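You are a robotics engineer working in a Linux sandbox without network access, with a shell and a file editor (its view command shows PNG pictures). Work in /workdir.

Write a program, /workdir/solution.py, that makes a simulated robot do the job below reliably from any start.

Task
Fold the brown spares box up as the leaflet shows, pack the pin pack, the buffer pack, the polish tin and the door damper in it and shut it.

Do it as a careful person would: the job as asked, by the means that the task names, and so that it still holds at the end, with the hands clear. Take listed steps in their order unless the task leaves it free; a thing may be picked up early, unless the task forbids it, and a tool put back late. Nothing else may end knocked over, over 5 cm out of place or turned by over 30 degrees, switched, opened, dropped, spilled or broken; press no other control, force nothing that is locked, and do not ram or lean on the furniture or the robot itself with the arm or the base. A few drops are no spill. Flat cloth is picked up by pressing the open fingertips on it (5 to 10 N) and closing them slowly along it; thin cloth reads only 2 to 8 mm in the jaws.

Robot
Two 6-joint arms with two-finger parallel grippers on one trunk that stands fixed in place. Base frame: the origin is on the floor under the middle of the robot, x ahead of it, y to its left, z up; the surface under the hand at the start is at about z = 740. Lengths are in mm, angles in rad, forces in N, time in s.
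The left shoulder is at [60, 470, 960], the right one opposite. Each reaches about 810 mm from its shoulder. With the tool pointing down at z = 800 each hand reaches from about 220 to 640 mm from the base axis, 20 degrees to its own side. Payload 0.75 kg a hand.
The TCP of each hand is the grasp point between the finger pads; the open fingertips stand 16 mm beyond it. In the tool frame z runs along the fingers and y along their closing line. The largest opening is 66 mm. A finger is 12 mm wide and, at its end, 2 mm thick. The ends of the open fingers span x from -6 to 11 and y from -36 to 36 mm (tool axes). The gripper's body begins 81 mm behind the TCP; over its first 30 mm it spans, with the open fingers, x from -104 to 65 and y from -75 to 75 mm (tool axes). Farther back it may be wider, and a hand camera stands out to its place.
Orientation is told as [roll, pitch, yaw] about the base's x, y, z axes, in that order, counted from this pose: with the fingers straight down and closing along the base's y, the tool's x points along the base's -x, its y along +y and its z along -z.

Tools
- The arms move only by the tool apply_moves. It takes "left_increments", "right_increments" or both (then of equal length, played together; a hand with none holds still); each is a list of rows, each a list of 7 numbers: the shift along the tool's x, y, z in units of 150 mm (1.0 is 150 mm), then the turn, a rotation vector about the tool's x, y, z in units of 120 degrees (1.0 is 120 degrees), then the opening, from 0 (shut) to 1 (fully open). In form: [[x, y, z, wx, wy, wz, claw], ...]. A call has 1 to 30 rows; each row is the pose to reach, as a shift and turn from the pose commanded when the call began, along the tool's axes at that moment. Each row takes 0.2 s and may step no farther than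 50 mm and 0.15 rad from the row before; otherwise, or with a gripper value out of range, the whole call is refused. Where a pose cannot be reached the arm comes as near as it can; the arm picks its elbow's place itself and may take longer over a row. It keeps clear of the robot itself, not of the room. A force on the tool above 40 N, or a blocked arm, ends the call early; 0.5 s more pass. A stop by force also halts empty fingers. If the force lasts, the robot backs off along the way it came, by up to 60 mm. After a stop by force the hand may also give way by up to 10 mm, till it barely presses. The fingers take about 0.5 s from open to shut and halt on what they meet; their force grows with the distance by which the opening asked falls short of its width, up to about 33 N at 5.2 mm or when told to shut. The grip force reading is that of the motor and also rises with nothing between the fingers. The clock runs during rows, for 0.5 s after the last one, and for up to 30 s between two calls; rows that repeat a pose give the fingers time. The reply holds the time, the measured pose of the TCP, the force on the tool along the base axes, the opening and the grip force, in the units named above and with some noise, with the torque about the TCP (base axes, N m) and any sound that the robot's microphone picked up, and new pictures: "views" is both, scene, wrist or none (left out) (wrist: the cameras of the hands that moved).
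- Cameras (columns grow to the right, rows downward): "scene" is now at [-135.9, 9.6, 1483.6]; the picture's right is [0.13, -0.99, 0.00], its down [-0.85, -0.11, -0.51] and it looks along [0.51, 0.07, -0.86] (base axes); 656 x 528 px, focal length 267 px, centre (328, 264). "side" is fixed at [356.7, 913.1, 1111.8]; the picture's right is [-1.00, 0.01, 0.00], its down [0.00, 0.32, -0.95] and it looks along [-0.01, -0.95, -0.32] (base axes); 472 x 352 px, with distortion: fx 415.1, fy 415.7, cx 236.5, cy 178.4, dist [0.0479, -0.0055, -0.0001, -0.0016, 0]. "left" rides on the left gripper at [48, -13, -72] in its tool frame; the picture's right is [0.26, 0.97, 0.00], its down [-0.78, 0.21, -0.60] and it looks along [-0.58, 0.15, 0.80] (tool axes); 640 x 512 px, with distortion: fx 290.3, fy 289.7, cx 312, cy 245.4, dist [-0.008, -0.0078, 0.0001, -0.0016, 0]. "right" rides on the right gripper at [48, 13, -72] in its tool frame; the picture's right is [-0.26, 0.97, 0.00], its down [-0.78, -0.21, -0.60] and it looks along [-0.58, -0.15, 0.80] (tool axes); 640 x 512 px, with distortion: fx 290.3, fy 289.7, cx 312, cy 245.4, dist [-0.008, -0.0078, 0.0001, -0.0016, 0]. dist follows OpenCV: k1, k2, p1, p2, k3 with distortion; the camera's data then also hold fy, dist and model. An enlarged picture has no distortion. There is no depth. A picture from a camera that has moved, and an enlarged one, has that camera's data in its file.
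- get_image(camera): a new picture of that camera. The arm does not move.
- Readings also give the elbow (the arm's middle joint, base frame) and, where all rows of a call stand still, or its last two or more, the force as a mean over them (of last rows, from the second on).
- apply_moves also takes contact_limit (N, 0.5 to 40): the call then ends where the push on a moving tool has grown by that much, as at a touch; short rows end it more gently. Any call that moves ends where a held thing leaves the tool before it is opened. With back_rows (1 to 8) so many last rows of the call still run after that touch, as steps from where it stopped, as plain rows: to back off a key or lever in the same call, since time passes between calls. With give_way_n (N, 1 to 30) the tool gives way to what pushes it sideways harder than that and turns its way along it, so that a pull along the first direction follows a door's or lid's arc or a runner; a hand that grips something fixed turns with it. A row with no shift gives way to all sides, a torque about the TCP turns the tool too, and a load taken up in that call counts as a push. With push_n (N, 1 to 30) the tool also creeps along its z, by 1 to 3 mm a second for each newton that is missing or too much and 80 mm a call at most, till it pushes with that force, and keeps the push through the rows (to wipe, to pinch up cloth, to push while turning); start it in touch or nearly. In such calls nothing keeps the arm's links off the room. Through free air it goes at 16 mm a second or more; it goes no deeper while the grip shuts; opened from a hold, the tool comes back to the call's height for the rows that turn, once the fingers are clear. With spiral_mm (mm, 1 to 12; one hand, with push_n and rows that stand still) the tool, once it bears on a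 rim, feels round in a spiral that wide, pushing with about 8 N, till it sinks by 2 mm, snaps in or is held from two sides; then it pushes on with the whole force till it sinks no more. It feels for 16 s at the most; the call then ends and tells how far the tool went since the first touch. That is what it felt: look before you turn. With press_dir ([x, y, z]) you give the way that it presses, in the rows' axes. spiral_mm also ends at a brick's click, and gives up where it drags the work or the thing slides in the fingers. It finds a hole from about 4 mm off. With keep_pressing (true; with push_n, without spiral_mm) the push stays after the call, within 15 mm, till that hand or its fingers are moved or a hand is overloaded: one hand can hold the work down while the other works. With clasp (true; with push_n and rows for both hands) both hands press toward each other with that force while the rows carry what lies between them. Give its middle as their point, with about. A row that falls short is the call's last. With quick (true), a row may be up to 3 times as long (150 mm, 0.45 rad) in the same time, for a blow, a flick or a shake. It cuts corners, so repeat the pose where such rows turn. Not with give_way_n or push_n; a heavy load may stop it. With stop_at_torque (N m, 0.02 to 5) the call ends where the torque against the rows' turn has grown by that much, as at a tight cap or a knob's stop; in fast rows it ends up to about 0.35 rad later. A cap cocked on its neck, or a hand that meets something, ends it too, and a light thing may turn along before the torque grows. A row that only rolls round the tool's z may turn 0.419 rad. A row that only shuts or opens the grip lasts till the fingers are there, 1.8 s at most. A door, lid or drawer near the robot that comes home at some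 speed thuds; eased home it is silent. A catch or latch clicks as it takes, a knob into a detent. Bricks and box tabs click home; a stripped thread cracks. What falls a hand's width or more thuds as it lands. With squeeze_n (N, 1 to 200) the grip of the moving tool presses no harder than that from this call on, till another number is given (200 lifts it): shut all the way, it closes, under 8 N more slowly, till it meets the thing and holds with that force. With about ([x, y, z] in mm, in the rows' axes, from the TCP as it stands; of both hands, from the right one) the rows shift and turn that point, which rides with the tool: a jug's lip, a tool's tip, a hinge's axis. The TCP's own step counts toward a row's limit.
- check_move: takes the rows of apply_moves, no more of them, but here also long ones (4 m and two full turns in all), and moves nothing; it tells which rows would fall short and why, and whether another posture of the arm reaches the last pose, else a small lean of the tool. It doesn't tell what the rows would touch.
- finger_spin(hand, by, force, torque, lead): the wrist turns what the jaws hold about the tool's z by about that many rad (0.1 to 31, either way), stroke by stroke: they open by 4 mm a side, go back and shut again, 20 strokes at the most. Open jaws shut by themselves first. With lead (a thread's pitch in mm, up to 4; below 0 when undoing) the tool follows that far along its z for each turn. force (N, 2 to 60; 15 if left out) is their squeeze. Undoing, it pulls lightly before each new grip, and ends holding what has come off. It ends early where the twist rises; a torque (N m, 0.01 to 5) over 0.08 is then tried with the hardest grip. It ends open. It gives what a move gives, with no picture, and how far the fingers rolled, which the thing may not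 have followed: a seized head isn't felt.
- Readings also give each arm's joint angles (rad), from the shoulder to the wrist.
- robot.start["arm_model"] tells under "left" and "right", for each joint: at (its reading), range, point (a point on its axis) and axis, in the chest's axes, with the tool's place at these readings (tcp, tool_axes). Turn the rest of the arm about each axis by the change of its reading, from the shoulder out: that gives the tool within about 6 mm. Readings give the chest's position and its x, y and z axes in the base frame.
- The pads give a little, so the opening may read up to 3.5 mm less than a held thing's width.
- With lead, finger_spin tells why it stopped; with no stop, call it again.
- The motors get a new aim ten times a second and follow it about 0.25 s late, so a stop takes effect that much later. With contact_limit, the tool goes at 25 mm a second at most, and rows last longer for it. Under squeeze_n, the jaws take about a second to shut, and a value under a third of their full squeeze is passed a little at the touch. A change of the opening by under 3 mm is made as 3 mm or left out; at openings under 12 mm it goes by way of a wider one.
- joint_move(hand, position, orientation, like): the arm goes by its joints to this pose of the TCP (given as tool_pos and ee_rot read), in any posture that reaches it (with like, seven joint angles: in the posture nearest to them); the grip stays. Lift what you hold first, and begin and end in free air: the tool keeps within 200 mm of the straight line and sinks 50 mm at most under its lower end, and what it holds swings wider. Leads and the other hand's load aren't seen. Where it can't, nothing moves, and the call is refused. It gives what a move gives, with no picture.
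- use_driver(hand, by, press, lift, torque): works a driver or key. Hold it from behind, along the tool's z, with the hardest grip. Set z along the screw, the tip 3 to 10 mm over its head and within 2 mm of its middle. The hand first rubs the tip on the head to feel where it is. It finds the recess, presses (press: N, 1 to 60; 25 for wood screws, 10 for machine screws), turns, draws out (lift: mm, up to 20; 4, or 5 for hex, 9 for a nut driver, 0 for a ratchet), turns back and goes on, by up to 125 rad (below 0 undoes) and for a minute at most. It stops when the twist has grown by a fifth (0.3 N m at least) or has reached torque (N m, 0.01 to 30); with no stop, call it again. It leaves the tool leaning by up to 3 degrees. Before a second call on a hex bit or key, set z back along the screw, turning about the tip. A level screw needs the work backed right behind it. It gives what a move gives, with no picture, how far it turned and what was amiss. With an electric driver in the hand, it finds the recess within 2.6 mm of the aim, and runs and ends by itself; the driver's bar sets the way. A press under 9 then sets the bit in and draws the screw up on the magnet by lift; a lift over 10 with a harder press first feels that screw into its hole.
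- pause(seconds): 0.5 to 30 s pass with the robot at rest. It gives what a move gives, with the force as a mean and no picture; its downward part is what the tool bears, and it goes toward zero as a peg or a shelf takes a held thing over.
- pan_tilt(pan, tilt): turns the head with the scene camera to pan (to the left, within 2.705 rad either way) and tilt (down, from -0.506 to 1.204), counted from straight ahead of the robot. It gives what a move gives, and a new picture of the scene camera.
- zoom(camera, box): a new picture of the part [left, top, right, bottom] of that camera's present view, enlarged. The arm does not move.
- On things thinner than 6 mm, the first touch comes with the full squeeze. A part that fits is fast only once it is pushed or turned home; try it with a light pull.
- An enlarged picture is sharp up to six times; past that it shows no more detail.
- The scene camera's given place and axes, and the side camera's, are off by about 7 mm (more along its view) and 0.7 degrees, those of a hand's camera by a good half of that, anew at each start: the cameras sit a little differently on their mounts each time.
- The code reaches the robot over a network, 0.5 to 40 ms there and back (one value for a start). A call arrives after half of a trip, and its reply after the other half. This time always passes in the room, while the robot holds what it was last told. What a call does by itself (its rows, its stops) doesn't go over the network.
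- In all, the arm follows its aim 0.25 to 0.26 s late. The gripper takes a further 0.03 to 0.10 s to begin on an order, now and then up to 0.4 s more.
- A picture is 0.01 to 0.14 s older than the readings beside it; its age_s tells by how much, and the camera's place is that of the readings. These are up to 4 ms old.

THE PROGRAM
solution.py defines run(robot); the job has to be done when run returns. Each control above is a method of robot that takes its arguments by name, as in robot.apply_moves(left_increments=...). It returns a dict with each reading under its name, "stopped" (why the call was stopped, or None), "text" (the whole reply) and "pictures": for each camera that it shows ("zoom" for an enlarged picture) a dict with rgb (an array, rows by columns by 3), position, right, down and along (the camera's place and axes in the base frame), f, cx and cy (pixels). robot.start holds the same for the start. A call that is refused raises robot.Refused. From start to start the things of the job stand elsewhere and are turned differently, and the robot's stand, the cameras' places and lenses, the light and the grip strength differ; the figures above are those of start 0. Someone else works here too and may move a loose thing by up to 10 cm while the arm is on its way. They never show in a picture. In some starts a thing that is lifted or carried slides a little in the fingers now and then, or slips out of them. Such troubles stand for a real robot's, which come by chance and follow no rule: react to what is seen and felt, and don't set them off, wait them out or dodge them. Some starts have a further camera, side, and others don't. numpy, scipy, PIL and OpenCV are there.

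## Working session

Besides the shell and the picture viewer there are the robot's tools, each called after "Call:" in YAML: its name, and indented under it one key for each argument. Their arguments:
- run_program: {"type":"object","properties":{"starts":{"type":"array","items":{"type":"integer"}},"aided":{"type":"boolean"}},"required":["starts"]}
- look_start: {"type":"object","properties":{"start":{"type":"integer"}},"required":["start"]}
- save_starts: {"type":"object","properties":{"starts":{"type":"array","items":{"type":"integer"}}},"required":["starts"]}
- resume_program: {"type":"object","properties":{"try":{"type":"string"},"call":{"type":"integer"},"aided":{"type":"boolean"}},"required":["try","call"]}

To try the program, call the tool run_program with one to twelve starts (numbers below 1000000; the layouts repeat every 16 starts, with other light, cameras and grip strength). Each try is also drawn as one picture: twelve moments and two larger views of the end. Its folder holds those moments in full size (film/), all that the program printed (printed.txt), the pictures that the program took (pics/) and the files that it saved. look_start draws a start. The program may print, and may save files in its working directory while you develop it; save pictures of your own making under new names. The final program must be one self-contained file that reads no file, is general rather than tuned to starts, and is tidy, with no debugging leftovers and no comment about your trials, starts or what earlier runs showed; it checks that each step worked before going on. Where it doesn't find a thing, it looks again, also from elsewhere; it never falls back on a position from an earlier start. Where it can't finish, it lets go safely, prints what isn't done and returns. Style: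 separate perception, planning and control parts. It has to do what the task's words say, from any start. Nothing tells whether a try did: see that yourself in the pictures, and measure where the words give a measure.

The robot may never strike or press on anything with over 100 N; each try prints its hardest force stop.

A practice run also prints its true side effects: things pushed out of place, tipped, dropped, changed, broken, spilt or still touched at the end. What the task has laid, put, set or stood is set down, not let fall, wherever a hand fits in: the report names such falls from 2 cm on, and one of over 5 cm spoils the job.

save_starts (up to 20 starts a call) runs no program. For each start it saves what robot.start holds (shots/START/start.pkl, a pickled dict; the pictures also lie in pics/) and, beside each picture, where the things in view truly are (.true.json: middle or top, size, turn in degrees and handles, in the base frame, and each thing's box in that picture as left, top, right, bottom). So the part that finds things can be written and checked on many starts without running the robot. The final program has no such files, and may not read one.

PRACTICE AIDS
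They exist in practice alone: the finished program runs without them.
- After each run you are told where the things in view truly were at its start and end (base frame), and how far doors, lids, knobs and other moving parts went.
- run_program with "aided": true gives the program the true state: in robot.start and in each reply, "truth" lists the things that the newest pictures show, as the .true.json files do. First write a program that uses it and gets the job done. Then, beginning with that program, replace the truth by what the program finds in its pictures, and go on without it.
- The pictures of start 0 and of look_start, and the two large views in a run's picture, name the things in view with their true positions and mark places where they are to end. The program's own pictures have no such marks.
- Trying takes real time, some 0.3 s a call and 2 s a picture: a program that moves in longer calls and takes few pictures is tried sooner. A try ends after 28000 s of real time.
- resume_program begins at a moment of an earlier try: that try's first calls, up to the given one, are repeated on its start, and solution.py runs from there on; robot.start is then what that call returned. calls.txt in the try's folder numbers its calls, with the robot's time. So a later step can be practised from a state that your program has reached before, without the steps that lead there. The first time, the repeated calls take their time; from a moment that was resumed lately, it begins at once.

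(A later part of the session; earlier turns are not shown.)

```bash
cd /workdir; cat src/c_control.py src/d_plan.py
```

```text
# ---------------------------------------------------------------- control

OPEN = 66.0
TIP = vec(2, 0, 16)
DOWN = np.diag([-1.0, 1.0, -1.0])
JOINTS = [0, 1, 3, 4, 5, 6]
STIFFNESS = vec(160, 185, 310, 70, 150, 15)
REACH = 582.0

# The point between the fingertips, the tool's axes, the opening and the push; None leaves one as it is.
Aim = namedtuple("Aim", "p R w F", defaults=(None,) * 4)


class Chain:
    """Kinematics of one arm, up to the point between the fingertips."""

    def __init__(self, model, chest):
        self.home = np.array(model["at"])[JOINTS]
        self.limits = np.array(model["range"])[JOINTS].T
        self.points = np.array(model["point"])[JOINTS] + chest
        self.axes = np.array([unit(axis) for axis in np.array(model["axis"])[JOINTS]])
        self.tool = squared_up(np.array(model["tool_axes"]).T)
        self.tip = np.array(model["tcp"]) + chest + self.tool @ TIP

    def links(self, q):
        R, t = np.eye(3), ZERO
        points, axes = [], []
        for point, axis, angle in zip(self.points, self.axes, q - self.home):
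            points.append(R @ point + t)
            axes.append(R @ axis)
            Q = spin(axis, angle)
            R, t = R @ Q, t + R @ (point - Q @ point)
        return R @ self.tip + t, R @ self.tool, np.array(points), np.array(axes)

    def pose(self, q):
        return self.links(q)[:2]

    def jacobian(self, q):
        p, R, points, axes = self.links(q)
        return p, R, np.vstack([np.cross(axes, p - points).T, axes.T])

    def solve(self, p, R, seed):
        q, weight = np.array(seed, float), vec(1, 1, 1, 200, 200, 200)
        for _ in range(60):
            at, Q, J = self.jacobian(q)
            error = np.r_[p - at, to_vector(R @ Q.T)] * weight
            if np.abs(error).max() < 0.02:
                break
            J = J * weight[:, None]
            step = np.linalg.solve(J.T @ J + 4 * np.eye(6), J.T @ error)
            q += step * min(1, 0.4 / np.abs(step).max())
        return q, np.abs(error).max()

    def slack(self, q):
        """By how much the command must lead each joint to move it down and up its scale."""
        p, R, P, axes = self.links(q)
        masses = [((P[1] + P[2]) / 2, 0.8), ((P[2] + P[3]) / 2, 0.4), ((P[3] + P[4]) / 2, 0.25),
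                  (P[5], 0.1), (p + R @ vec(-17, 0, -126), 0.6)]
        load = [sum(axes[j] @ cross(c - P[j], -Z) * m * 0.00981 for c, m in masses[j - 1:]) for j in (1, 2)]
        return vec(-3, -9 - 5.7 * load[0], -3 - 3.3 * load[1], -2, -6, -5) / 1000, vec(3, -3, 0, 4, 5, 4) / 1000


class Arm:
    """One arm: its readings, the errors of its joints and camera, and what it was last told."""

    def __init__(self, start, name):
        self.name, self.side = name, 1 if name == "left" else -1
        chest = vec(*start["chest position"])
        self.shoulder = chest + vec(60, 470 * self.side, 0)
        self.chain = Chain(start["arm_model"][name], chest)
        self.errors = np.zeros(12)
        self.read(start)
        self.sent, self.claw = self.q, min(OPEN, self.width)
        self.rebase()

    @property
    def offset(self):
        return self.errors[:6]

    def read(self, reply):
        self.q = np.array(reply[self.name + "_joint angles"])[JOINTS]
        self.force = np.array(reply[self.name + "_wrist_force"])
        self.width = reply[self.name + "_width"]

    def pose(self):
        return self.chain.pose(self.q + self.offset)

    def camera(self, picture, q, errors):
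        """The true place of the hand's camera, given the one that the readings tell."""
        (p0, R0), (p1, R1) = self.chain.pose(q), self.chain.pose(q + errors[:6])
        return p1 + R1 @ (R0.T @ (picture.p - p0) + errors[6:9]), R1 @ R0.T @ picture.R @ to_matrix(errors[9:])

    def rebase(self):
        self.aim = Aim(*self.pose(), self.claw, ZERO)

    def to_wrist(self, p, R):
        return p - R @ (TIP + 200 * Z) - self.shoulder

    def stretch(self, p, R):
        return norm(self.to_wrist(p, R))

    def within_reach(self, p, R, reach=596):
        """The point itself, or else the nearest at its height that the arm reaches."""
        wrist = self.to_wrist(p, R)
        return p - level(wrist) * max(0, norm(wrist[:2]) - np.sqrt(max(reach ** 2 - wrist[2] ** 2, 0)))

    def joints(self, p, R, seed):
        q, miss = self.chain.solve(p, R, seed + self.offset)
        if miss > 1:
            raise Trouble(f"a pose is out of the {self.name} arm's reach")
        return q - self.offset

    def posture(self, p, R):
        """The joint angles for a pose, with the elbow up and the forearm not turned over."""
        options = []
        for roll in (0, 2, -2):
            q, miss = self.chain.solve(p, R, vec(0.7, 0.33, 1.72, 0, 0.89, roll))
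            q[5] = (q[5] + np.pi) % (2 * np.pi) - np.pi
            options.append((miss + abs(q[3]) + 10 * (q[2] < 0), q - self.offset))
        return min(options, key=lambda option: option[0])[1]

    def strain(self, q, F):
        """How far the commands must lie beyond the joints to push with the force F."""
        return self.chain.jacobian(q + self.offset)[2][:3].T @ F / 1000 / STIFFNESS

    def plan(self, aims, step, swing):
        """Joint commands and openings that lead through the aims in spite of friction."""
        last, rows = self.aim, []
        q = self.joints(last.p, last.R, self.q)
        reached = q if last.F.any() else self.q
        base = self.sent - self.strain(q, last.F)
        for aim in aims:
            aim = Aim(*[old if new is None else new for old, new in zip(last, aim)])
            w = to_vector(last.R.T @ aim.R)
            n = int(np.ceil(max(norm(aim.p - last.p) / step, norm(w) / swing, norm(aim.F - last.F) / 5, 0.01)))
            for f in np.arange(1, n + 1) / n:
                q = self.joints(last.p + f * (aim.p - last.p), last.R @ to_matrix(f * w), q)
                change = q - reached
                moves = np.abs(change) > vec(1, 1, 1.5, 3, 3, 4) / 1000
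                low, high = self.chain.slack(q)
                new = np.where(moves, q + np.where(change > 0, high, low), base)
                strain = self.strain(q, last.F + f * (aim.F - last.F))
                if moves[1] and abs(new[1] - base[1] - change[1]) > 0.015:
                    # The shoulder turns back: its slack is taken up in a row of its own.
                    base[1] = new[1] - change[1]
                    rows.append((base + strain, rows[-1][1] if rows else last.w))
                base, reached = new, np.where(moves, q, reached)
                rows.append((base + strain, last.w + f * (aim.w - last.w)))
            last = aim
        self.aim = last
        return rows

    def route(self, p, R, w=None, floor=lambda p: 0):
        """Aims along a line that keeps above the floor, with the wrist turning the way its joints allow."""
        first, last = self.joints(self.aim.p, self.aim.R, self.q), self.posture(p, R)
        n = int(max(np.abs(last - first).max() / 0.13, norm(p - self.aim.p) / 38)) + 1
        aims = []
        for f in np.arange(1, n) / n:
            at, Q = self.aim.p + f * (p - self.aim.p), self.chain.pose(first + f * (last - first) + self.offset)[1]
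            at[2] = max(at[2], floor(at))
            aims.append(Aim(self.within_reach(at, Q), Q))
        return aims + [Aim(p, R, w)]


class Hands:
    """Moves both arms, keeping count of the poses that they were told."""

    def __init__(self, robot):
        self.robot = robot
        self.left, self.right = self.both = [Arm(robot.start, name) for name in ("left", "right")]
        self.adrift = True
        self.clicks = 0

    def take(self, reply):
        for arm in self.both:
            if arm.name + "_joint angles" in reply:
                arm.read(reply)
        self.clicks += sum(line.count("click") for line in reply["text"].splitlines() if "heard" in line)
        return reply

    def wait(self, seconds):
        self.take(self.robot.pause(seconds=seconds))

    def resync(self):
        """Tells each arm its aim outright, so that the count of what it was told is true again."""
        for arm in self.both:
            q = arm.posture(arm.aim.p, arm.aim.R)
            p, R = arm.chain.pose(q)
            self.take(self.robot.joint_move(hand=arm.name, position=(p - R @ TIP).tolist(),
                                            orientation=Rotation.from_matrix(R @ DOWN).as_euler("xyz").tolist(),
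                                            like=np.insert(q, 2, 0).tolist()))
            arm.sent = q
        self.adrift = False

    @staticmethod
    def divided(arm, script):
        """The commands within the joints' limits, in steps that the robot accepts."""
        rows, q0, w0 = [], arm.sent, arm.claw
        for q, w in script:
            q = np.clip(q, arm.chain.limits[0] + 0.03, arm.chain.limits[1] - 0.03)
            (p0, R0), (p1, R1) = arm.chain.pose(q0), arm.chain.pose(q)
            n = int(np.ceil(max(norm(p1 - p0) / 43, norm(to_vector(R0.T @ R1)) / 0.14, 0.01)))
            rows += [(q0 + (q - q0) * i / n, w0 + (w - w0) * i / n) for i in range(1, n + 1)]
            q0, w0 = q, w
        return rows

    @staticmethod
    def increments(arm, rows):
        p0, R0 = arm.chain.pose(arm.sent)
        poses = [(*arm.chain.pose(q), w) for q, w in rows]
        return [np.r_[R0.T @ (p - R @ TIP - p0 + R0 @ TIP) / 150, to_vector(R0.T @ R) / np.radians(120),
                      np.clip(w / OPEN, 0, 1)].tolist() for p, R, w in poses]

    def play(self, scripts, rest=0, **options):
        """Sends joint commands as rows, followed by so many rows at rest."""
        scripts = {arm: self.divided(arm, script) for arm, script in scripts.items()}
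        count = max(map(len, scripts.values())) + rest
        for first in range(0, count, 30):
            parts = {arm: [rows[min(i, len(rows) - 1)] for i in range(first, min(first + 30, count))]
                     for arm, rows in scripts.items()}
            call = {arm.name + "_increments": self.increments(arm, rows) for arm, rows in parts.items()}
            reply = self.take(self.robot.apply_moves(**call, **options))
            for arm, rows in parts.items():
                arm.sent, arm.claw = rows[-1]
            if reply["stopped"] or "short by" in reply["text"]:
                self.adrift = True
                for arm in self.both:
                    arm.sent = arm.q
                    arm.rebase()
                raise Trouble(reply["stopped"] or "a hand fell short of its aim")

    def move(self, paths, step=20, swing=0.1, **options):
        self.play({arm: arm.plan(aims, step, swing) for arm, aims in paths.items()}, **options)

    def settle(self, *arms, within=1.0):
        """Takes out what error friction has left."""
        for _ in range(4):
            scripts = {}
            for arm in arms:
                if norm(arm.pose()[0] - arm.aim.p) > within:
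                    error = arm.joints(arm.aim.p, arm.aim.R, arm.q) - arm.q
                    low, high = arm.chain.slack(arm.q)
                    lead = np.where(error > 0, np.maximum(high, arm.sent - arm.q), np.minimum(low, arm.sent - arm.q))
                    moves = np.abs(error) > vec(1, 1, 1.5, 3, 3, 6) / 1000
                    scripts[arm] = [(np.where(moves, arm.q + lead + error, arm.sent), arm.claw)]
            if scripts:
                self.play(scripts)

    def bear(self, arm, force, tries=4):
        """Makes a fingertip that rests on something press straight down with this force."""
        for _ in range(tries):
            error = arm.force - force * Z
            if abs(error[2]) < 3 and norm(error[:2]) < 6:
                break
            error *= (0.6, 0.6, 0.9)
            self.play({arm: [(arm.sent + arm.strain(arm.q, error * min(1, 12 / norm(error))), arm.claw)]}, rest=2)
        arm.aim = arm.aim._replace(p=arm.pose()[0], F=-force * Z)

    def relax(self, *arms):
        pushing = [arm for arm in arms if arm.aim.F.any()]
        if pushing:
            self.move({arm: [Aim(F=ZERO)] for arm in pushing})
        for arm in arms:
            arm.rebase()

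    def rise(self, *arms, height=TABLE + 115):
        self.relax(*arms)
        paths = {arm: [Aim(arm.within_reach(vec(*arm.aim.p[:2], height), arm.aim.R))]
                 for arm in arms if arm.aim.p[2] < height - 10}
        if paths:
            self.move(paths)


# ---------------------------------------------------------------- planning

# The robot's own plate, and the outermost points of a hand in its axes, counted from the fingertips.
PLATE_EDGE, PLATE_TOP = 178, 845
HAND = np.array([(x, y * s, z - back) for s in (1, -1) for back in (0, 45) for x, y, z in
                 ((-106, 30, -112), (63, 25, -97), (25, 75, -97), (-25, 75, -97))], float)

# Where the base is to lie for a step: its y, its best, least and greatest x, how far the table must reach in
# towards the robot from its middle, and how far out a hand needs room beside which v.
Station = namedtuple("Station", "y best least most support room v")
STATIONS = {"far side": Station(-65, 350, 320, 378, 58, 187, 0),
            "near side": Station(-65, 402, 393, 470, 162, 0, 0),
            "near ears": Station(-65, 398, 385, 470, 58, 0, 0),
            "far ears": Station(-65, 388, 330, 412, 58, 166, 0),
            "walls": Station(-65, 390, 330, 425, 58, 0, 0),
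            "left packs": Station(40, 365, 335, 385, 58, 0, 0),
            "right packs": Station(-65, 390, 335, 430, 58, 0, 0),
            "far wing": Station(125, 385, 335, 400, 58, 174, 225),
            "near wing": Station(125, 385, 368, 460, 150, 0, 0),
            "lid": Station(45, 385, 340, 400, 58, 0, 0)}


def workable(arm, room, p, R, reach=REACH):
    """Whether the arm reaches a pose, with its hand clear of the robot's plate and of what stands on the table."""
    hull = p + HAND @ R.T
    if not 240 < arm.stretch(p, R) < reach or np.any((hull[:, 0] < PLATE_EDGE) & (hull[:, 2] < PLATE_TOP)):
        return False
    if room and room.to_standing[PLAN.index(hull - np.outer(hull[:, 2] - TABLE, X / 4))].min() < 6:
        return False
    q = arm.posture(p, R)
    return bool(np.all((q > arm.chain.limits[0] + 0.15) & (q < arm.chain.limits[1] - 0.15)))


def least_tilt(arm, points, axes, least=0):
    """The least tilt at which the tool, turned as axes(tilt) tells, reaches all the points."""
    for tilt in range(least, 50):
        if all(arm.stretch(p, axes(tilt)) < REACH for p in points):
            return tilt
    raise Trouble(f"the {arm.name} hand does not reach the card")


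def stance(arm, points, toward, least, across=None):
    """Axes for pressing on the points with fingers that point down and, as far as need be, in a direction."""
    def axes(tilt):
        return frame(toward * tan(tilt) - Z, cross(Z, toward) if across is None else across)

    return axes(least_tilt(arm, points, axes, least))


def headroom(box):
    """For each place of the fingertips, the height at which the hand clears the box."""
    points = box.edges()[0]

    def floor(p):
        apart = np.linalg.norm(points[:, :2] - p[:2], axis=1)
        return np.max(points[:, 2] + np.interp(apart, (55, 130, 180), (22, -60, -300)))

    return floor


def viewpoints(arm, target):
    """Poses from which a hand's camera sees the target at many turns and tilts of the wrist."""
    ahead = level(target - arm.shoulder)
    sight, camera = unit(vec(-0.5, 0.15 * arm.side, 0.85)), vec(48, -13 * arm.side, -72) - TIP
    for roll, tilt, lean, distance in ((-130, 35, 0, 240), (-90, 10, -15, 240), (-60, 30, 25, 300),
                                       (-20, -10, -20, 230), (20, -10, 20, 330), (60, 30, -25, 300),
                                       (90, 10, 15, 240), (130, 35, 0, 240)):
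        R = turn(cross(ahead, Z), tilt) @ turn(ahead, lean) @ turn(Z, roll) @ frame(-Z, cross(Z, ahead))
        p = np.clip(target - R @ (sight * distance + camera), (270, -900, TABLE + 110), (430, 900, 1200))
        inward = level(vec(330, 235 * arm.side, 0) - p)
        for shift in range(0, 400, 10):
            if workable(arm, None, p + inward * shift, R, 575):
                yield p + inward * shift, R
                break


def lookouts(arm, room):
    """Poses from which a hand's camera searches its half of the table."""
    for y, roll in product((330, 130), (60, 150, -120)):
        p, R = vec(345, y * arm.side, TABLE + 200), turn(Z, roll * -arm.side) @ DOWN
        if workable(arm, room, p, R):
            yield p, R


def station_goal(box, room, station):
    """Where to bring the box for a step, or None if it lies well."""
    model = box.placed(0, station.y, 180)
    points = [*model.edges()[0][::3], *(model.at(-station.room, station.v + v) for v in range(-100, 101, 20))]
    most = min(station.most, *(room.depth(y) - x - 6 for x, y, _ in points))
    least = min(most - 6, max(station.least, room.edge + station.support))
    if least - 4 < box.p[0] < most + 4 and abs(box.p[1] - station.y) < 16 and abs(wrap(box.yaw - 180)) < 3.5:
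        return None
    return box.placed(min(max(station.best, least + 4), most - 3), station.y, 180)


def between(box, goal, share):
    return box.placed(*(box.p + (goal.p - box.p) * share)[:2], box.yaw + wrap(goal.yaw - box.yaw) * share)


def footprint(*boxes):
    return PLAN.cover([box.corners(name) for box in boxes for name in PANELS])


def needed_area(box, goal):
    """The cells that the box sweeps on its way to the goal, and those that the fingers need round it there."""
    swept = footprint(*[between(box, goal, share) for share in np.linspace(0, 1, 12)])
    return (PLAN.distance(swept & ~footprint(box)) < 12) | (PLAN.distance(footprint(goal)) < 28)


def drag_spots(arm, room, box, goal):
    """Where this hand can press on the flat parts of the blank to drag it, the best first."""
    for v, u in sorted(product((-155, -110, -30) if arm.side > 0 else (175, 250, 107), (0, -65, 65)),
                       key=lambda spot: abs(spot[1])):
        points = [end.at(u, v, CARD / 2) for end in (box, goal)]
        farthest = max(points, key=lambda p: norm(p - arm.shoulder))
        for toward in (level(farthest - arm.shoulder), -Y * arm.side):
            try:
                R = stance(arm, [*points, *(p + 60 * Z for p in points)], toward, 5)
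            except Trouble:
                continue
            if all(p[0] > room.edge + 12 and workable(arm, room, p, R) for p in points):
                yield (u, v), R


def plan_drag(arms, room, box, goal):
    """As much of the way as can be done in one go, with each hand's spot and axes."""
    most = min(1, 25 / max(abs(wrap(goal.yaw - box.yaw)), 1))
    for needed, share in product((2, 1), (most, most / 2, most / 4)):
        stage = between(box, goal, share)
        spots = {arm: spot for arm in arms if (spot := next(drag_spots(arm, room, box, stage), None))}
        if len(spots) >= needed:
            return stage, spots
    raise Trouble("the blank is out of reach")


def gap(one, other):
    """The distance between two convex shapes on the table, below 0 where they overlap."""
    directions = np.array([polar(1, angle) for angle in range(0, 360, 5)]).T
    return np.max((one[:, :2] @ directions).min(0) - (other[:, :2] @ directions).max(0))


def tool_for(thing, pitch, roll=0):
    """Axes for holding a thing across its width."""
    return turn(Z, thing.yaw) @ turn(Y, pitch) @ turn(X, roll) @ DOWN


def grip_point(thing):
    return thing.p + Z * 7.5


def grasps(arm, room, thing, others):
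    """The ways to take a thing, the best first: its heading in the hand, the pitch and the roll."""
    def cost(option):
        held, pitch, roll = option
        fingers = Thing(thing.kind._replace(length=0), thing.p, held.yaw).shape(22, thing.kind.width + 46)
        crowding = sum(max(0, 4 - gap(fingers, other.footprint())) for other in others)
        awkward = abs(wrap(held.yaw - np.degrees(np.arctan2(*(thing.p - arm.shoulder)[1::-1]))))
        return abs(pitch) + 2.5 * abs(roll) + 3 * crowding + awkward / 60

    turned = [thing._replace(yaw=thing.yaw + by) for by in range(0, 360, 30 if thing.round else 180)]
    for held, pitch, roll in sorted(product(turned, range(-36, 37, 6), [0] if thing.round else range(-30, 31, 6)),
                                    key=cost):
        if workable(arm, room, grip_point(thing), tool_for(held, pitch, roll), 592):
            yield held, pitch, roll


def plan_carry(arm, room, thing, others, places, steepest):
    """The tool's axes for taking a thing and for setting it at one of the places, and that place; or None."""
    for held, pitch, roll in grasps(arm, room, thing, others):
        if abs(pitch) > steepest or abs(roll) > steepest / 2:
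            continue
        take = tool_for(held, pitch, roll)
        for place in places:
            turns = [place._replace(yaw=place.yaw + by) for by in (0, 180)]
            for laid in sorted(turns, key=lambda option: abs(wrap(option.yaw - held.yaw))):
                if all(workable(arm, room, grip_point(laid) + Z * up, tool_for(laid, pitch), 592) for up in (0, 75)):
                    return take, tool_for(laid, pitch), laid
    return None


def places_aside(arm, room, thing, others, needed):
    """Free places on the table, away from the work, where this hand easily takes the thing again."""
    apart = np.hypot(PLAN.x - arm.shoulder[0], PLAN.y - arm.shoulder[1])
    crowd = np.minimum(PLAN.distance(PLAN.cover([other.footprint() for other in others])), 70)
    good = ((room.to_rim > 45) & (room.to_standing > 90) & (PLAN.distance(needed) > 45) & (crowd > 48)
            & (PLAN.x > 295) & (apart < 560) & ((PLAN.y > 215) if arm.side > 0 else (PLAN.y < -500)))
    cost = np.linalg.norm(PLAN.points - thing.p, axis=2) - 6 * crowd
    for p in PLAN.points[good][np.argsort(cost[good])][:200:40]:
        yield Thing(thing.kind, p, np.degrees(np.arctan2(*(p - arm.shoulder)[1::-1])))


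def lies_inside(box, thing):
    """Whether a thing lies in the box, clear of where the wings and the flap come down."""
    u, v, _ = np.array([box.local(p) for p in thing.shape(thing.kind.length, thing.kind.width)]).T
    return np.abs(u).max() < 84 and v.min() > -67 and v.max() < 78


def places_inside(box, thing, others):
    """The thing's own place in the box or, if another thing is in the way, the nearest free ones."""
    u0, v0, heading = thing.kind.place
    options = [(u0, v0, heading), *product(range(-42, 43, 14), range(-34, 43, 15), (0, 90))]
    places = [Thing(thing.kind, box.at(u, v, CARD), box.yaw + 90 + by)
              for u, v, by in sorted(options, key=lambda option: np.hypot(option[0] - u0, option[1] - v0))]
    return [place for place in places if lies_inside(box, place)
            and all(gap(place.footprint(), other.footprint()) > 2 for other in others)][:1]


class Section:
    """The upright plane across a hinge, in which d runs outward from the hinge and z up from the table."""

    def __init__(self, origin, outward, closing):
        self.origin, self.n = origin, outward
        self.outer = np.sign(outward @ closing)
        self.slant = ZERO

    def axes(self, lean):
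        return frame(self.slant - Z - self.n * tan(lean), self.n * self.outer)

    def slanted(self, arm, d, lean):
        """Slants the tool along the hinge as far as the arm needs to reach d."""
        along = cross(Z, self.n)
        along *= np.sign(along @ (self.origin - arm.shoulder))
        self.slant = along * tan(least_tilt(arm, [self.origin + self.n * d],
                                            lambda tilt: frame(along * tan(tilt) - Z - self.n * tan(lean),
                                                               self.n * self.outer)))
        return self

    def aim(self, d, z, lean, w=OPEN, push=(0, 0), finger=1):
        """Puts the outer finger (1), the inner one (-1) or the point between them (0) at d and z."""
        R = self.axes(lean)
        p = self.origin + self.n * d + Z * z - R[:, 1] * self.outer * finger * w / 2
        return Aim(p, R, w, self.n * push[0] + Z * push[1])

    def outer_finger(self, arm):
        p, R = arm.pose()
        p = p + R[:, 1] * self.outer * arm.width / 2 - self.origin
        return vec(p @ self.n, p[2])
```

```bash
cd /workdir; cat src/e_job.py
```

```text
# ---------------------------------------------------------------- the job

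# The outer finger's way while it drags a panel up by its edge: d and z in panel lengths, and the share of its push.
LIFT = ((1, 0, 1), (0.95, 0.25, 0.9), (0.83, 0.5, 0.8), (0.62, 0.68, 0.6), (0.35, 0.8, 0.45))
# The inner finger's way as it rolls the inner wall over: d, z, the lean, the opening and the push.
ROLL = ((-16, 95, 23, 60, (-5, -2)), (-30, 86, 23, 60, (-4, -4)), (-38, 74, 20, 66, (-2, -5)),
        (-40, 62, 16, 66, (0, -6)), (-40, 50, 12, 66, (2, -7)), (-38, 39, 8, 56, (3, -7)),
        (-34, 29, 4, 46, (4, -6)), (-28, 19, 0, 36, (3, -3)), (-26, 12, 0, 34, (0, 0)), (-26, 5, 0, 34, (0, 0)))
FULL_GRIP, LIGHT_GRIP = 200, 10


class Job:
    """The steps of the job, and what is known of the table."""

    def __init__(self, robot):
        self.robot = robot
        self.hands = Hands(robot)
        self.left, self.right = self.hands.both
        self.sight = Sight(self.hands)
        self.box = self.room = None
        self.things = {}
        self.locked = False

    def steps(self):
        return [("find the blank and the things", self.survey),
                ("fold the sides up", self.fold_sides),
                ("fold the ears in", self.fold_ears),
                ("roll the front wall in", self.fold_front),
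                ("fold the back wall up", self.fold_back),
                ("pack the things", self.pack),
                ("fold the flap and the wings in", self.fold_lid),
                ("shut the lid", self.shut)]

    def persist(self, done, action, changed=None, tries=3):
        """Repeats an action until a new look shows that it has worked."""
        reason = "it did not work"
        for _ in range(tries):
            if done():
                return
            try:
                action()
            except Trouble as trouble:
                reason = str(trouble)
            self.withdraw()
            self.box = self.sight.follow(self.box, changed)
        if not done():
            raise Trouble(reason)

    def angle(self, name):
        return self.box.angles[name]

    # Moving about

    def travel(self, aims):
        floor = headroom(self.box) if self.box else lambda p: 0
        self.hands.move({arm: arm.route(*aim[:3], floor) for arm, aim in aims.items()}, step=45, swing=0.14)

    def withdraw(self):
        """Lets go of the card and takes both hands out of the camera's way."""
        hands = self.hands
        for _ in range(3):
            try:
                hands.relax(*hands.both)
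                holding = {arm: [Aim(w=min(OPEN, arm.width + 14))] for arm in hands.both
                           if arm.claw < arm.width - 1.5}
                if holding:
                    hands.move(holding, rest=2)
                hands.rise(*hands.both)
                self.travel({arm: Aim(vec(330, 470 * arm.side, TABLE + 260), DOWN) for arm in hands.both})
                break
            except Trouble:
                continue
        if hands.adrift:
            hands.resync()

    def press(self, arm, point, R, force):
        """Holds the card down with the shut fingertips."""
        self.travel({arm: Aim(point + Z * 70, R, 0)})
        self.sight.confirm(self.box)
        self.hands.move({arm: [Aim(point + Z * 12)]})
        self.touch_down({arm: point}, force)

    def touch_down(self, points, force):
        self.hands.settle(*points, within=2)
        self.hands.move({arm: [Aim(p), Aim(F=-4 * Z)] for arm, p in points.items()}, step=4, rest=2)
        for arm in points:
            self.hands.bear(arm, force)

    # Looking round

    def survey(self):
        self.withdraw()
        for pan, tilt in ((0, 0.95), (0, 0.95), (0.25, 1.05), (-0.25, 1.05)):
            try:
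                return self.take_bearings(pan, tilt)
            except Trouble as trouble:
                reason = str(trouble)
                self.withdraw()
        raise Trouble(reason)

    def take_bearings(self, pan, tilt):
        """Uses the flat blank as a target that ties both arms and all cameras together."""
        sight = self.sight
        sight.turn_head(pan, tilt)
        before = sight.follow(sight.search(FLAT.placed(400, -60, 180)))
        views = []
        for arm in self.hands.both:
            for p, R in viewpoints(arm, before.at(0, 60)):
                self.travel({arm: Aim(p, R, OPEN)})
                self.hands.move({arm: [Aim()]}, rest=1)
                reply = self.hands.take(self.robot.get_image(camera=arm.name))
                views.append((arm, arm.q, Picture(reply["pictures"][arm.name])))
            self.withdraw()
        sight.confirm(before)
        errors, blank = calibrate(views, before)
        sight.place = camera_place(sight.close_up(before), blank, (25, 16, 10, 6, 4, 3, 3))
        if not sight.place:
            raise Trouble("the head's camera does not make out the blank")
        for arm in self.hands.both:
            arm.errors = errors[arm.name]
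            arm.rebase()
        self.box, self.room = blank, Room(sight.table(), blank)
        self.find(KINDS)

    def find(self, wanted=()):
        """Brings the things' places up to date, and searches with the hands for a wanted one that is hidden."""
        seen = find_things(self.sight.table(), self.room)
        if any(name not in seen for name in wanted):
            seen |= find_things(self.sight.close_up(self.box, ["base"], 70), self.room)
        for arm in self.hands.both:
            if all(name in seen for name in wanted):
                break
            for p, R in lookouts(arm, self.room):
                self.travel({arm: Aim(p, R, OPEN)})
                self.hands.move({arm: [Aim()]}, rest=1)
                seen = find_things(self.sight.from_hand(arm), self.room) | seen
                if all(name in seen for name in wanted):
                    break
            self.withdraw()
        self.things |= seen
        missing = [name for name in wanted if name not in seen]
        if missing:
            raise Trouble(f"the {missing[0]} is not to be seen")

    def others(self, name):
        return [thing for other, thing in self.things.items() if other != name]

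    def packed(self, name):
        return self.locked and lies_inside(self.box, self.things[name])

    # Moving the box and the things

    def bring(self, station):
        """Clears the way and brings the box to where the hands can do a step."""
        for _ in range(9):
            goal = station_goal(self.box, self.room, STATIONS[station])
            needed = needed_area(self.box, goal or self.box)
            if not all(map(self.packed, KINDS)):
                self.find()
            in_the_way = [name for name, thing in self.things.items()
                          if not self.packed(name) and (needed & PLAN.cover([thing.footprint()])).any()]
            if not goal and not in_the_way:
                return self.box
            try:
                if in_the_way:
                    self.set_aside(in_the_way[0], needed)
                elif self.locked:
                    self.tow(goal)
                else:
                    self.drag(goal)
            except Trouble:
                pass
            self.withdraw()
            self.box = self.sight.follow(self.box)
        raise Trouble("the box could not be brought within reach")

    def drag(self, goal):
        """Slides the blank under the fingertips of both hands."""
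        box, force = self.box, 9
        stage, spots = plan_drag(self.hands.both, self.room, box, goal)
        starts = {arm: box.at(*spot, CARD / 2) for arm, (spot, _) in spots.items()}
        self.travel({arm: Aim(starts[arm] + Z * 70, R, 0) for arm, (_, R) in spots.items()})
        self.sight.confirm(box)
        self.hands.move({arm: [Aim(p + Z * 12)] for arm, p in starts.items()})
        self.touch_down(starts, force)
        count = int(max(norm(stage.at(*spot) - box.at(*spot)) for spot, _ in spots.values()) / 8) + 2
        paths = {}
        for arm, (spot, _) in spots.items():
            way = [between(box, stage, share).at(*spot) - box.at(*spot) for share in np.linspace(0, 1, count)]
            paths[arm] = [Aim(arm.aim.p + shift, F=force * (0.55 * unit(step + 1e-6 * X) - Z))
                          for shift, step in zip(way, np.gradient(way, axis=0))]
        self.hands.move(paths, step=10, rest=2)

    def tow(self, goal):
        """Slides the box by its front wall."""
        hands, arm, box = self.hands, self.left, self.box

        def axes(end, tilt):
            return frame(-Z - end.U * tan(tilt), -end.V)

        tilt = max(least_tilt(arm, [end.at(0, -78.2, z) for z in (32, 90)], lambda tilt: axes(end, tilt))
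                   for end in (box, goal))
        self.travel({arm: Aim(box.at(0, -78.2, 90), axes(box, tilt), 30)})
        self.sight.confirm(box)
        hands.settle(arm, within=2)
        hands.move({arm: [Aim(box.at(0, -78.2, 34))]})
        hands.settle(arm, within=2)
        hands.move({arm: [Aim(w=0)]}, rest=3, squeeze_n=FULL_GRIP)
        if not 4 < arm.width < 14:
            raise Trouble("the fingers missed the front wall")
        hands.move({arm: [Aim(goal.at(0, -78.2, 34), axes(goal, tilt))]}, step=14)
        hands.settle(arm, within=2)

    def set_aside(self, name, needed):
        thing, others = self.things[name], self.others(name)
        for arm in self.hands.both:
            plan = plan_carry(arm, self.room, thing, others,
                              list(places_aside(arm, self.room, thing, others, needed)), 60)
            if plan:
                return self.carry(arm, name, *plan, height=42)
        raise Trouble(f"the {name} is out of reach")

    def carry(self, arm, name, take, lay, place, height):
        """Takes a thing, carries it with the fingertips at that height and sets it down."""
        hands, thing = self.hands, self.things[name]
        opening = min(OPEN, thing.kind.width + 24)
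        self.travel({arm: Aim(arm.within_reach(thing.p + Z * 80, take), take, opening)})
        hands.move({arm: [Aim()]}, rest=1)
        seen = (find_things(self.sight.from_hand(arm), self.room).get(name)
                or find_things(self.sight.zoom([thing.p]), self.room).get(name))
        twist = 0 if not seen or thing.round else wrap(2 * (seen.yaw - thing.yaw)) / 2
        if not seen or norm(seen.p - thing.p) > 12 or abs(twist) > 12:
            self.withdraw()
            self.find([name])
            raise Trouble(f"the {name} has moved")
        take = turn(Z, twist) @ take
        point = grip_point(seen) + Z * max(0, abs(take[2, 1]) * opening / 2 - 4)
        hands.move({arm: [Aim(point + Z * 25, take)]})
        hands.settle(arm, within=1.5)
        hands.move({arm: [Aim(point)]}, step=10)
        hands.settle(arm, within=1.5)
        hands.move({arm: [Aim(w=0)]}, rest=7, squeeze_n=LIGHT_GRIP)
        if abs(arm.width - thing.kind.width) > 9:
            raise Trouble(f"the fingers missed the {name}")
        goal = grip_point(place) + Z * (point - grip_point(seen))[2]
        over_box = headroom(self.box) if height > 60 else lambda p: 0
        try:
            hands.move({arm: [Aim(arm.within_reach(vec(*point[:2], TABLE + height), take))]}, step=15)
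            hands.move({arm: arm.route(vec(*goal[:2], TABLE + height), lay,
                                       floor=lambda p: max(over_box(p), TABLE + height))}, step=40, swing=0.14)
            hands.move({arm: [Aim(goal + Z * 8)]}, step=12)
            hands.settle(arm, within=1.5)
            hands.move({arm: [Aim(goal - Z * 1.5)]}, step=4, rest=1)
        except Trouble:
            self.set_down(arm)
            raise
        hands.move({arm: [Aim(w=min(OPEN, arm.width + 10))]}, rest=3)
        self.things[name] = place
        hands.rise(arm, height=TABLE + 85)

    def set_down(self, arm):
        """Lowers what is still held onto whatever is beneath."""
        if arm.width > 10:
            self.hands.move({arm: [Aim(vec(*arm.aim.p[:2], TABLE + 7))]}, step=8, contact_limit=12)

    # Folding

    def lean_on(self, holder, push):
        """The holding hand's push, with a level part that takes up that of the other hand."""
        return [Aim(F=Z * holder.aim.F[2] + push)]

    def catch_edge(self, arm, holder, cut, length, lean, push):
        """Sets the outer finger on the table and presses it against a panel's edge; tells where it finds them."""
        hands = self.hands
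        hands.settle(arm)
        hands.move({arm: [cut.aim(length + 5, -1.5, lean), Aim(F=-3 * Z)]}, step=4, rest=2)
        hands.bear(arm, 5, tries=2)
        z = cut.outer_finger(arm)[1]
        hands.move({arm: [cut.aim(length, z, lean, push=(0, -5)), cut.aim(length, z, lean, push=(-push, -4))],
                    holder: self.lean_on(holder, cut.n * push * 0.6)}, step=3, rest=2)
        return vec(cut.outer_finger(arm)[0] - length, z)

    def ease_off(self, arm, holder):
        self.hands.move({arm: [Aim(F=ZERO)], holder: self.lean_on(holder, ZERO)})
        arm.rebase()

    def raise_panel(self, arm, holder, cut, angle, length, lean, pushes):
        """Drags a panel up by its edge; a flat one is first bent a little, so that the finger gets under it."""
        hands = self.hands
        self.travel({arm: cut.aim(length + 5, 110, lean)})
        if angle > 16:
            hands.move({arm: [cut.aim(*(polar(length, angle) + (8, -14)), lean)]})
            hands.settle(arm, within=2)
            hands.move({arm: [cut.aim(*(polar(length, a) - (3, 14)), lean, push=(-4, 1))
                              for a in np.linspace(angle, max(angle, 70), 5)]}, step=4)
            return
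        hands.move({arm: [cut.aim(length + 5, 12, lean)]})
        found = self.catch_edge(arm, holder, cut, length, lean, pushes[0])
        hands.move({arm: [cut.aim(*(found + polar(length, a)), lean, push=(-pushes[0], up))
                          for a, up in ((0, 1), (8, 2), (16, 1), (24, 0), (31, -1))]}, step=3)
        self.ease_off(arm, holder)
        hands.move({arm: [Aim(arm.aim.p + Z * 8), cut.aim(length + 9, length * 0.65, lean),
                          cut.aim(length + 5, 12, lean)]}, step=10)
        found = self.catch_edge(arm, holder, cut, length, lean, pushes[1])
        hands.move({arm: [cut.aim(*(found + vec(d, z) * length), lean, push=(-pushes[1] * share, 0))
                          for d, z, share in LIFT]}, step=3 + length / 80)

    def crease(self, name, cut, length, top, seconds, leans=(6, 6)):
        """Folds a panel past upright with the right hand, so that it stays about upright when it springs back."""
        hands, arm, holder = self.hands, self.right, self.left
        radius, force = length - 8, 7.8

        def arc(angle, w, push=0.0):
            return cut.aim(*polar(radius, angle), np.interp(angle, (80, 125), leans), w, polar(push, angle + 90))

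        cut.slanted(arm, length - 25, leans[0])
        self.raise_panel(arm, holder, cut, self.angle(name), length, leans[0], (16, 16))
        hands.move({arm: [arc(90, OPEN, force), arc(min(top, 112), 50, force)],
                    holder: self.lean_on(holder, cut.n * force * 0.6)}, step=5)
        last = 0
        for _ in range(8):
            now = np.degrees(np.arctan2(*cut.outer_finger(arm)[::-1])) % 360 + 1
            if now > top - 3 or norm(arm.force) > 27:
                break
            force, last = min(force + 4 * (now < last + 8), 22), now
            hands.move({arm: [arc(min(top, now + 17), 32, force)],
                        holder: self.lean_on(holder, cut.n * min(12, 0.7 * polar(force, now)[1]))}, step=5, rest=2)
        if seconds:
            hands.wait(seconds)
        hands.move({arm: [arc(angle, 32) for angle in (150, 125, 100, 80, 60) if angle < top],
                    holder: self.lean_on(holder, ZERO)}, step=6)
        hands.rise(arm)

    def fold_sides(self):
        for side in ("far", "near"):
            self.persist(lambda: self.angle(side + " side") > 64, lambda: self.fold_side(side), {side + " side": 120})

    def fold_side(self, side):
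        box, s = self.bring(side + " side"), SIGN[side]
        point = box.at(-38 * s, -18, CARD / 2)
        toward = -Y if side == "near" else level(point - self.left.shoulder)
        self.press(self.left, point, stance(self.left, [point, point + Z * 70], toward, 25), 18)
        self.crease(side + " side", Section(box.at(96.5 * s, 0), box.U * s, X), 51, 140, 6)

    def fold_ears(self):
        for side, (end, least) in product(("near", "far"), (("front", 58), ("back", 72))):
            name = f"{side} {end} ear"
            self.persist(lambda: self.angle(name) > least, lambda: self.fold_ear(side, end), {name: 125})

    def ear_aims(self, arm, side):
        """Aims at this hand's end of a side wall: d of the inner finger from the wall, e along the wall."""
        box = self.box
        corner = box.at(96.5 * SIGN[side], -78.2 * arm.side)
        inward, along = -box.U * SIGN[side], box.V * arm.side

        def axes(tilt):
            return frame(along * tan(tilt) - Z, -inward * np.sign(inward @ X) * arm.side)

        tilt = least_tilt(arm, [corner + inward * 15 + along * e + Z * z for e, z in ((40, 30), (24, 100))], axes, 22)
        return tilt, lambda d, e, w, z=30: Aim(corner + inward * (d - w / 2) + along * e + Z * z, axes(tilt), w)

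    def fold_ear(self, side, end):
        """One hand grips the side wall; the other sweeps the ear round and pinches it towards the wall."""
        hands = self.hands
        self.bring(side + " ears")
        arm, holder = hands.both if end == "front" else hands.both[::-1]
        (_, at), (tilt, grip) = self.ear_aims(arm, side), self.ear_aims(holder, side)
        e = 22 + 24 * tan(tilt + 20) if end == "back" else 32
        self.travel({arm: at(-20, -34, 4, 100), holder: grip(17, e, 44, 100)})
        self.sight.confirm(self.box)
        hands.move({holder: [grip(17, e, 44, 27)]})
        hands.settle(holder)
        hands.move({holder: [grip(0, e, 0, 27)]}, rest=3, squeeze_n=FULL_GRIP)
        if holder.width < 0.8:
            raise Trouble("the fingers missed the side wall")
        hands.move({arm: [at(-20, -34, 4)]})
        hands.settle(arm, within=2)
        hands.move({arm: [at(10, -36, 30), at(27, -22, 50), at(33, 0, 54), at(31, 28, 44)]}, step=6)
        d = (26 if end == "front" else 18) - 6 * (self.angle(f"{side} {end} ear") > 35)
        hands.move({arm: [at(d + 3, 30, d + 6), at(d, 30, d + 2)]}, step=3, rest=3)
        hands.wait(4)
        hands.move({arm: [at(28, 28, 36), at(30, 27, 42, 100)]}, step=10)
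        hands.move({holder: [grip(12, e, 24, 27), grip(12, e - 6, 24, 100)]})

    def fold_front(self):
        self.persist(lambda: self.locked, self.roll_front_wall,
                     {"front wall": 95, "wall top": 100, "inner wall": 100})

    def roll_front_wall(self):
        """Raises the front wall, rolls the inner wall over the ears and presses its tabs into their slots."""
        hands, arm, holder = self.hands, self.left, self.right
        box, clicks = self.bring("walls"), hands.clicks
        point = box.at(0, 52, CARD / 2)
        self.press(holder, point, stance(holder, [point], -box.V, 42), 18)
        cut = Section(box.at(0, -81.5), -box.V, Y)
        self.raise_panel(arm, holder, cut, self.angle("front wall"), 107, 12, (14, 10))
        hands.move({arm: [cut.aim(11, 91, 12, push=(-4, 0))]}, step=5)
        hands.move({arm: [cut.aim(100, 85, 12)], holder: self.lean_on(holder, ZERO)})
        hands.move({arm: [cut.aim(100, 125, 12), *(cut.aim(100, z, 23, 30, finger=-1) for z in (125, 60))]})
        hands.move({arm: [cut.aim(70, 66, 23, 40, (-2, 2), -1), cut.aim(40, 88, 23, 50, (-3, 2), -1),
                          cut.aim(2, 98, 23, 60, (-4, 0), -1)]}, step=6)
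        for aim in ROLL:
            hands.move({arm: [cut.aim(*aim, finger=-1)]}, step=4, rest=1)
            if abs(arm.force[2]) > 24:
                raise Trouble("the inner wall sticks")
        hands.settle(arm)
        for squeeze, pull in ((15, 0), (22, 0), (FULL_GRIP, 0), (FULL_GRIP, 8), (FULL_GRIP, 14)):
            hands.move({arm: [cut.aim(-6, 5, 0, 0, (pull, 0))]}, rest=6, squeeze_n=squeeze)
            if arm.width < 11:
                break
        hands.move({arm: [Aim(w=40, F=ZERO)]}, rest=2)
        hands.rise(arm)
        point = box.at(0, -77, 54)
        self.travel({arm: Aim(point + Z * 45, stance(arm, [point, point + Z * 45], box.V, 5), 0)})
        hands.move({arm: [Aim(point + Z * 10)]})
        self.touch_down({arm: point}, 16)
        if hands.clicks == clicks:
            hands.bear(arm, 24)
        if hands.clicks > clicks:
            self.locked = True
            self.box = box.folded(LOCKED | {"near side": 89, "far side": 89})

    def fold_back(self):
        self.persist(lambda: self.angle("back wall") > 14, self.raise_back_wall, {"back wall": 90, "lid": 60})

    def raise_back_wall(self):
        hands, arm, holder, length = self.hands, self.right, self.left, 246.4
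        box = self.bring("walls")
        point = box.at(30, -35, CARD / 2)
        self.press(holder, point, stance(holder, [point, point + Z * 70], box.V, 5, cross(box.V, Z)), 16)
        cut = Section(box.at(-30, 81.6), box.V, Y)
        self.travel({arm: cut.aim(length + 5, 110, 12)})
        hands.move({arm: [cut.aim(length + 5, 12, 12)]})
        found = self.catch_edge(arm, holder, cut, length, 12, 14)
        hands.move({arm: [cut.aim(*(found + polar(length, a)), 12, push=polar(2, a + 90) - polar(14, a))
                          for a in (0, 4, 8, 14, 20)]}, step=6)
        self.ease_off(arm, holder)
        hands.move({arm: [cut.aim(length + 15, 90, 12), cut.aim(length + 15, 8, 40)]})
        self.swing_up(cut, length, 198, 103, rest=2)

    def swing_up(self, cut, length, radius, top, rest):
        """Gets the outer finger under the lid's raised edge, swings the lid up and lets it back."""
        hands, arm = self.hands, self.right
        hands.settle(arm, within=2)
        hands.move({arm: [cut.aim(length - 10, 4, 40),
                          *(cut.aim(*(polar(length, a) - polar(length - radius + more, 47)), 40)
                            for a, more in ((11, 7), (20, 5), (33, 3), (47, 0)))]}, step=10)
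        hands.move({arm: [cut.aim(*polar(radius, a), lean) for a, lean in ((58, 35), (70, 30), (85, 22), (top, 21))]},
                   step=12, rest=rest)
        hands.move({arm: [cut.aim(*polar(radius + more, a), lean) for more, a, lean in
                          ((13, 80, 22), (11, 65, 30), (8, 50, 35), (18, 38, 40), (290 - radius, 35, 40))]})

    # Packing

    def pack(self):
        self.find(KINDS)
        reason = "it did not work"
        for _ in range(4 * len(KINDS)):
            waiting = [name for name in KINDS if not self.packed(name)]
            if not waiting:
                return
            try:
                self.pack_one(min(waiting, key=self.left_takes))
            except Trouble as trouble:
                reason = str(trouble)
            self.withdraw()
            self.box = self.sight.follow(self.box)
            self.find(KINDS)
        raise Trouble(reason)

    def left_takes(self, name):
        thing = self.things[name]
        return thing.p[1] > -20 or next(grasps(self.right, self.room, thing, []), None) is None

    def pack_one(self, name):
        arm = self.left if self.left_takes(name) else self.right
        box = self.bring(arm.name + " packs")
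        thing, others = self.things[name], self.others(name)
        plan = plan_carry(arm, self.room, thing, others, places_inside(box, thing, others), 24 if arm.side > 0 else 48)
        if plan:
            self.carry(arm, name, *plan, height=82)
        else:
            self.set_aside(name, needed_area(box, box))

    # The lid

    def fold_lid(self):
        lying = {"back wall": 60, "lid": 40}
        self.persist(lambda: self.angle("flap") > 38, self.fold_flap, lying | {"flap": 120})
        for side in ("far", "near"):
            name = side + " wing"
            self.persist(lambda: self.angle(name) > 90, lambda: self.fold_wing(side), lying | {name: 135})

    def hold_lid(self, u, v, toward, least):
        """Presses the lid flat on the table with the left hand."""
        box, arm = self.box, self.left
        point, start = box.at(u, v, CARD / 2), box.on("lid", u, v, 25)
        toward = level(point - arm.shoulder) if toward is None else toward
        R = stance(arm, [point, start + Z * 30], toward, least, toward)
        self.travel({arm: Aim(vec(*start[:2], max(start[2] + 20, TABLE + 110)), R, 0)})
        self.sight.confirm(box)
        self.hands.move({arm: [Aim(start)]})
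        self.hands.settle(arm, within=2)
        way = [box.folded({name: self.angle(name) * share for name in ("back wall", "lid")}).on("lid", u, v)
               for share in (1, 0.8, 0.6, 0.4, 0.2)]
        self.hands.move({arm: [*(Aim(p) for p in way if p[2] > point[2] + 9), Aim(point + Z * 9)]}, step=8)
        self.touch_down({arm: point}, 18)
        self.box = box.folded({"back wall": 0, "lid": 0})

    def fold_flap(self):
        """The flap is creased less than the rest: its spring against the front wall keeps the lid shut."""
        box = self.bring("far wing")
        self.hold_lid(45, 200, None, 27)
        self.crease("flap", Section(box.at(-45, 285.4), box.V, Y), 42.6, 102, 0, leans=(8, 20))

    def fold_wing(self, side):
        box, s = self.bring(side + " wing"), SIGN[side]
        self.hold_lid(-42 * s, 202, *((-Y, 32) if side == "near" else (None, 27)))
        self.crease(side + " wing", Section(box.at(92.3 * s, 225), box.U * s, X), 42.7, 168, 6)

    def is_shut(self):
        return self.angle("back wall") > 82 and self.angle("back wall") + self.angle("lid") > 175

    def shut(self):
        self.persist(self.is_shut, self.shut_lid, {"back wall": 92, "lid": 100})

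    def shut_lid(self):
        box, holder = self.bring("lid"), self.left
        self.press(holder, box.at(0, -79, 54), stance(holder, [box.at(0, -79, 54)], box.V, 35, -box.V), 15)
        cut = Section(box.at(0, 81.6, CARD / 2), box.V, Y)
        if self.angle("back wall") < 30:
            self.raise_lid(cut)
        self.close_lid(cut)
        self.box = box.folded({"back wall": 89, "lid": 92, "flap": 86, "near back ear": 90, "far back ear": 90})

    def raise_lid(self, cut):
        """Lifts the lid a little by its flap, so that a finger gets under it, and swings it up."""
        hands, arm, length = self.hands, self.right, 203.8
        self.travel({arm: cut.aim(length + 30, 110, 15, 50, finger=0)})
        hands.move({arm: [cut.aim(length + 7, 30, 15, 50, finger=0)]})
        hands.settle(arm, within=2)
        hands.move({arm: [Aim(w=0)]}, rest=4, squeeze_n=FULL_GRIP)
        if arm.width < 0.8:
            raise Trouble("the fingers missed the flap")
        hands.move({arm: [cut.aim(length - 1, 56, 6, 0), cut.aim(length - 13, 86, -3, 0)]}, step=8)
        hands.move({arm: [Aim(w=50)]}, rest=2)
        hands.move({arm: [cut.aim(length - 13, 130, 5, finger=0), cut.aim(length + 35, 90, 25),
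                          cut.aim(length + 30, 8, 40)]})
        self.swing_up(cut, length, 158, 102, rest=8)

    def close_lid(self, cut):
        """The right hand pushes the lid over while the left one tucks the flap in behind the front wall."""
        hands, box, arm, helper = self.hands, self.box, self.right, self.left

        def on_lid(back, lid, along, lean, off=1.5):
            return Aim(box.folded({"back wall": back, "lid": lid}).on("lid", 0, 132.6 + along, -off), cut.axes(lean), 0)

        def on_flap(lid, flap, along):
            return Aim(box.folded({"back wall": 91, "lid": lid - 1, "flap": flap}).on("flap", 0, 285.4 + along, -3.3))

        self.travel({arm: on_lid(20, 0, 190, 45, 3.5)})
        hands.move({arm: [on_lid(30, 5, 130, 45, 15)]})
        hands.move({arm: [on_lid(back, 10, along, 45, 3.5) for back, along in ((45, 110), (70, 75), (90, 70))]}, step=10)
        hands.move({arm: [on_lid(90, 30, 80, 42), on_lid(90, 50, 90, 40)]}, step=6, rest=1)
        hands.relax(helper)
        hands.move({helper: [Aim(box.at(0, -110, 70)), Aim(box.at(0, -110, 115))]}, step=12)
        hands.move({arm: [on_lid(90, 61, 90, 38)]}, step=6)
        hands.settle(helper)
        hands.move({helper: [on_flap(60, flap, 32) for flap in (45, 65, 85, 103)]}, step=5, rest=1)
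        tuck = ((66, 106, 30), (73, 104, 27), (79, 98, 19))
        hands.move({arm: [on_lid(90, lid + 1, 90, 37) for lid, _, _ in tuck],
                    helper: [on_flap(*stage) for stage in tuck]}, step=4, rest=1)
        hands.move({helper: [Aim(box.at(0, -95, 66))]}, step=8)
        hands.move({arm: [on_lid(90, 86, 90, 36), on_lid(90, 91, 90, 35, 0)._replace(F=-3 * Z)]}, step=4, rest=2)
        hands.wait(8)
        hands.relax(arm)
        hands.move({arm: [Aim(arm.aim.p + Z * 20)]}, step=4)
        hands.wait(5)


def run(robot):
    job = Job(robot)
    steps = job.steps()
    for number, (_, step) in enumerate(steps):
        try:
            step()
        except (Trouble, robot.Refused) as trouble:
            print(f"Stopped: {trouble}. Not done: {', '.join(name for name, _ in steps[number:])}.")
            try:
                job.withdraw()
            except (Trouble, robot.Refused):
                print("The hands could not be taken clear.")
            return
    print("The box is folded, packed and shut.")
```

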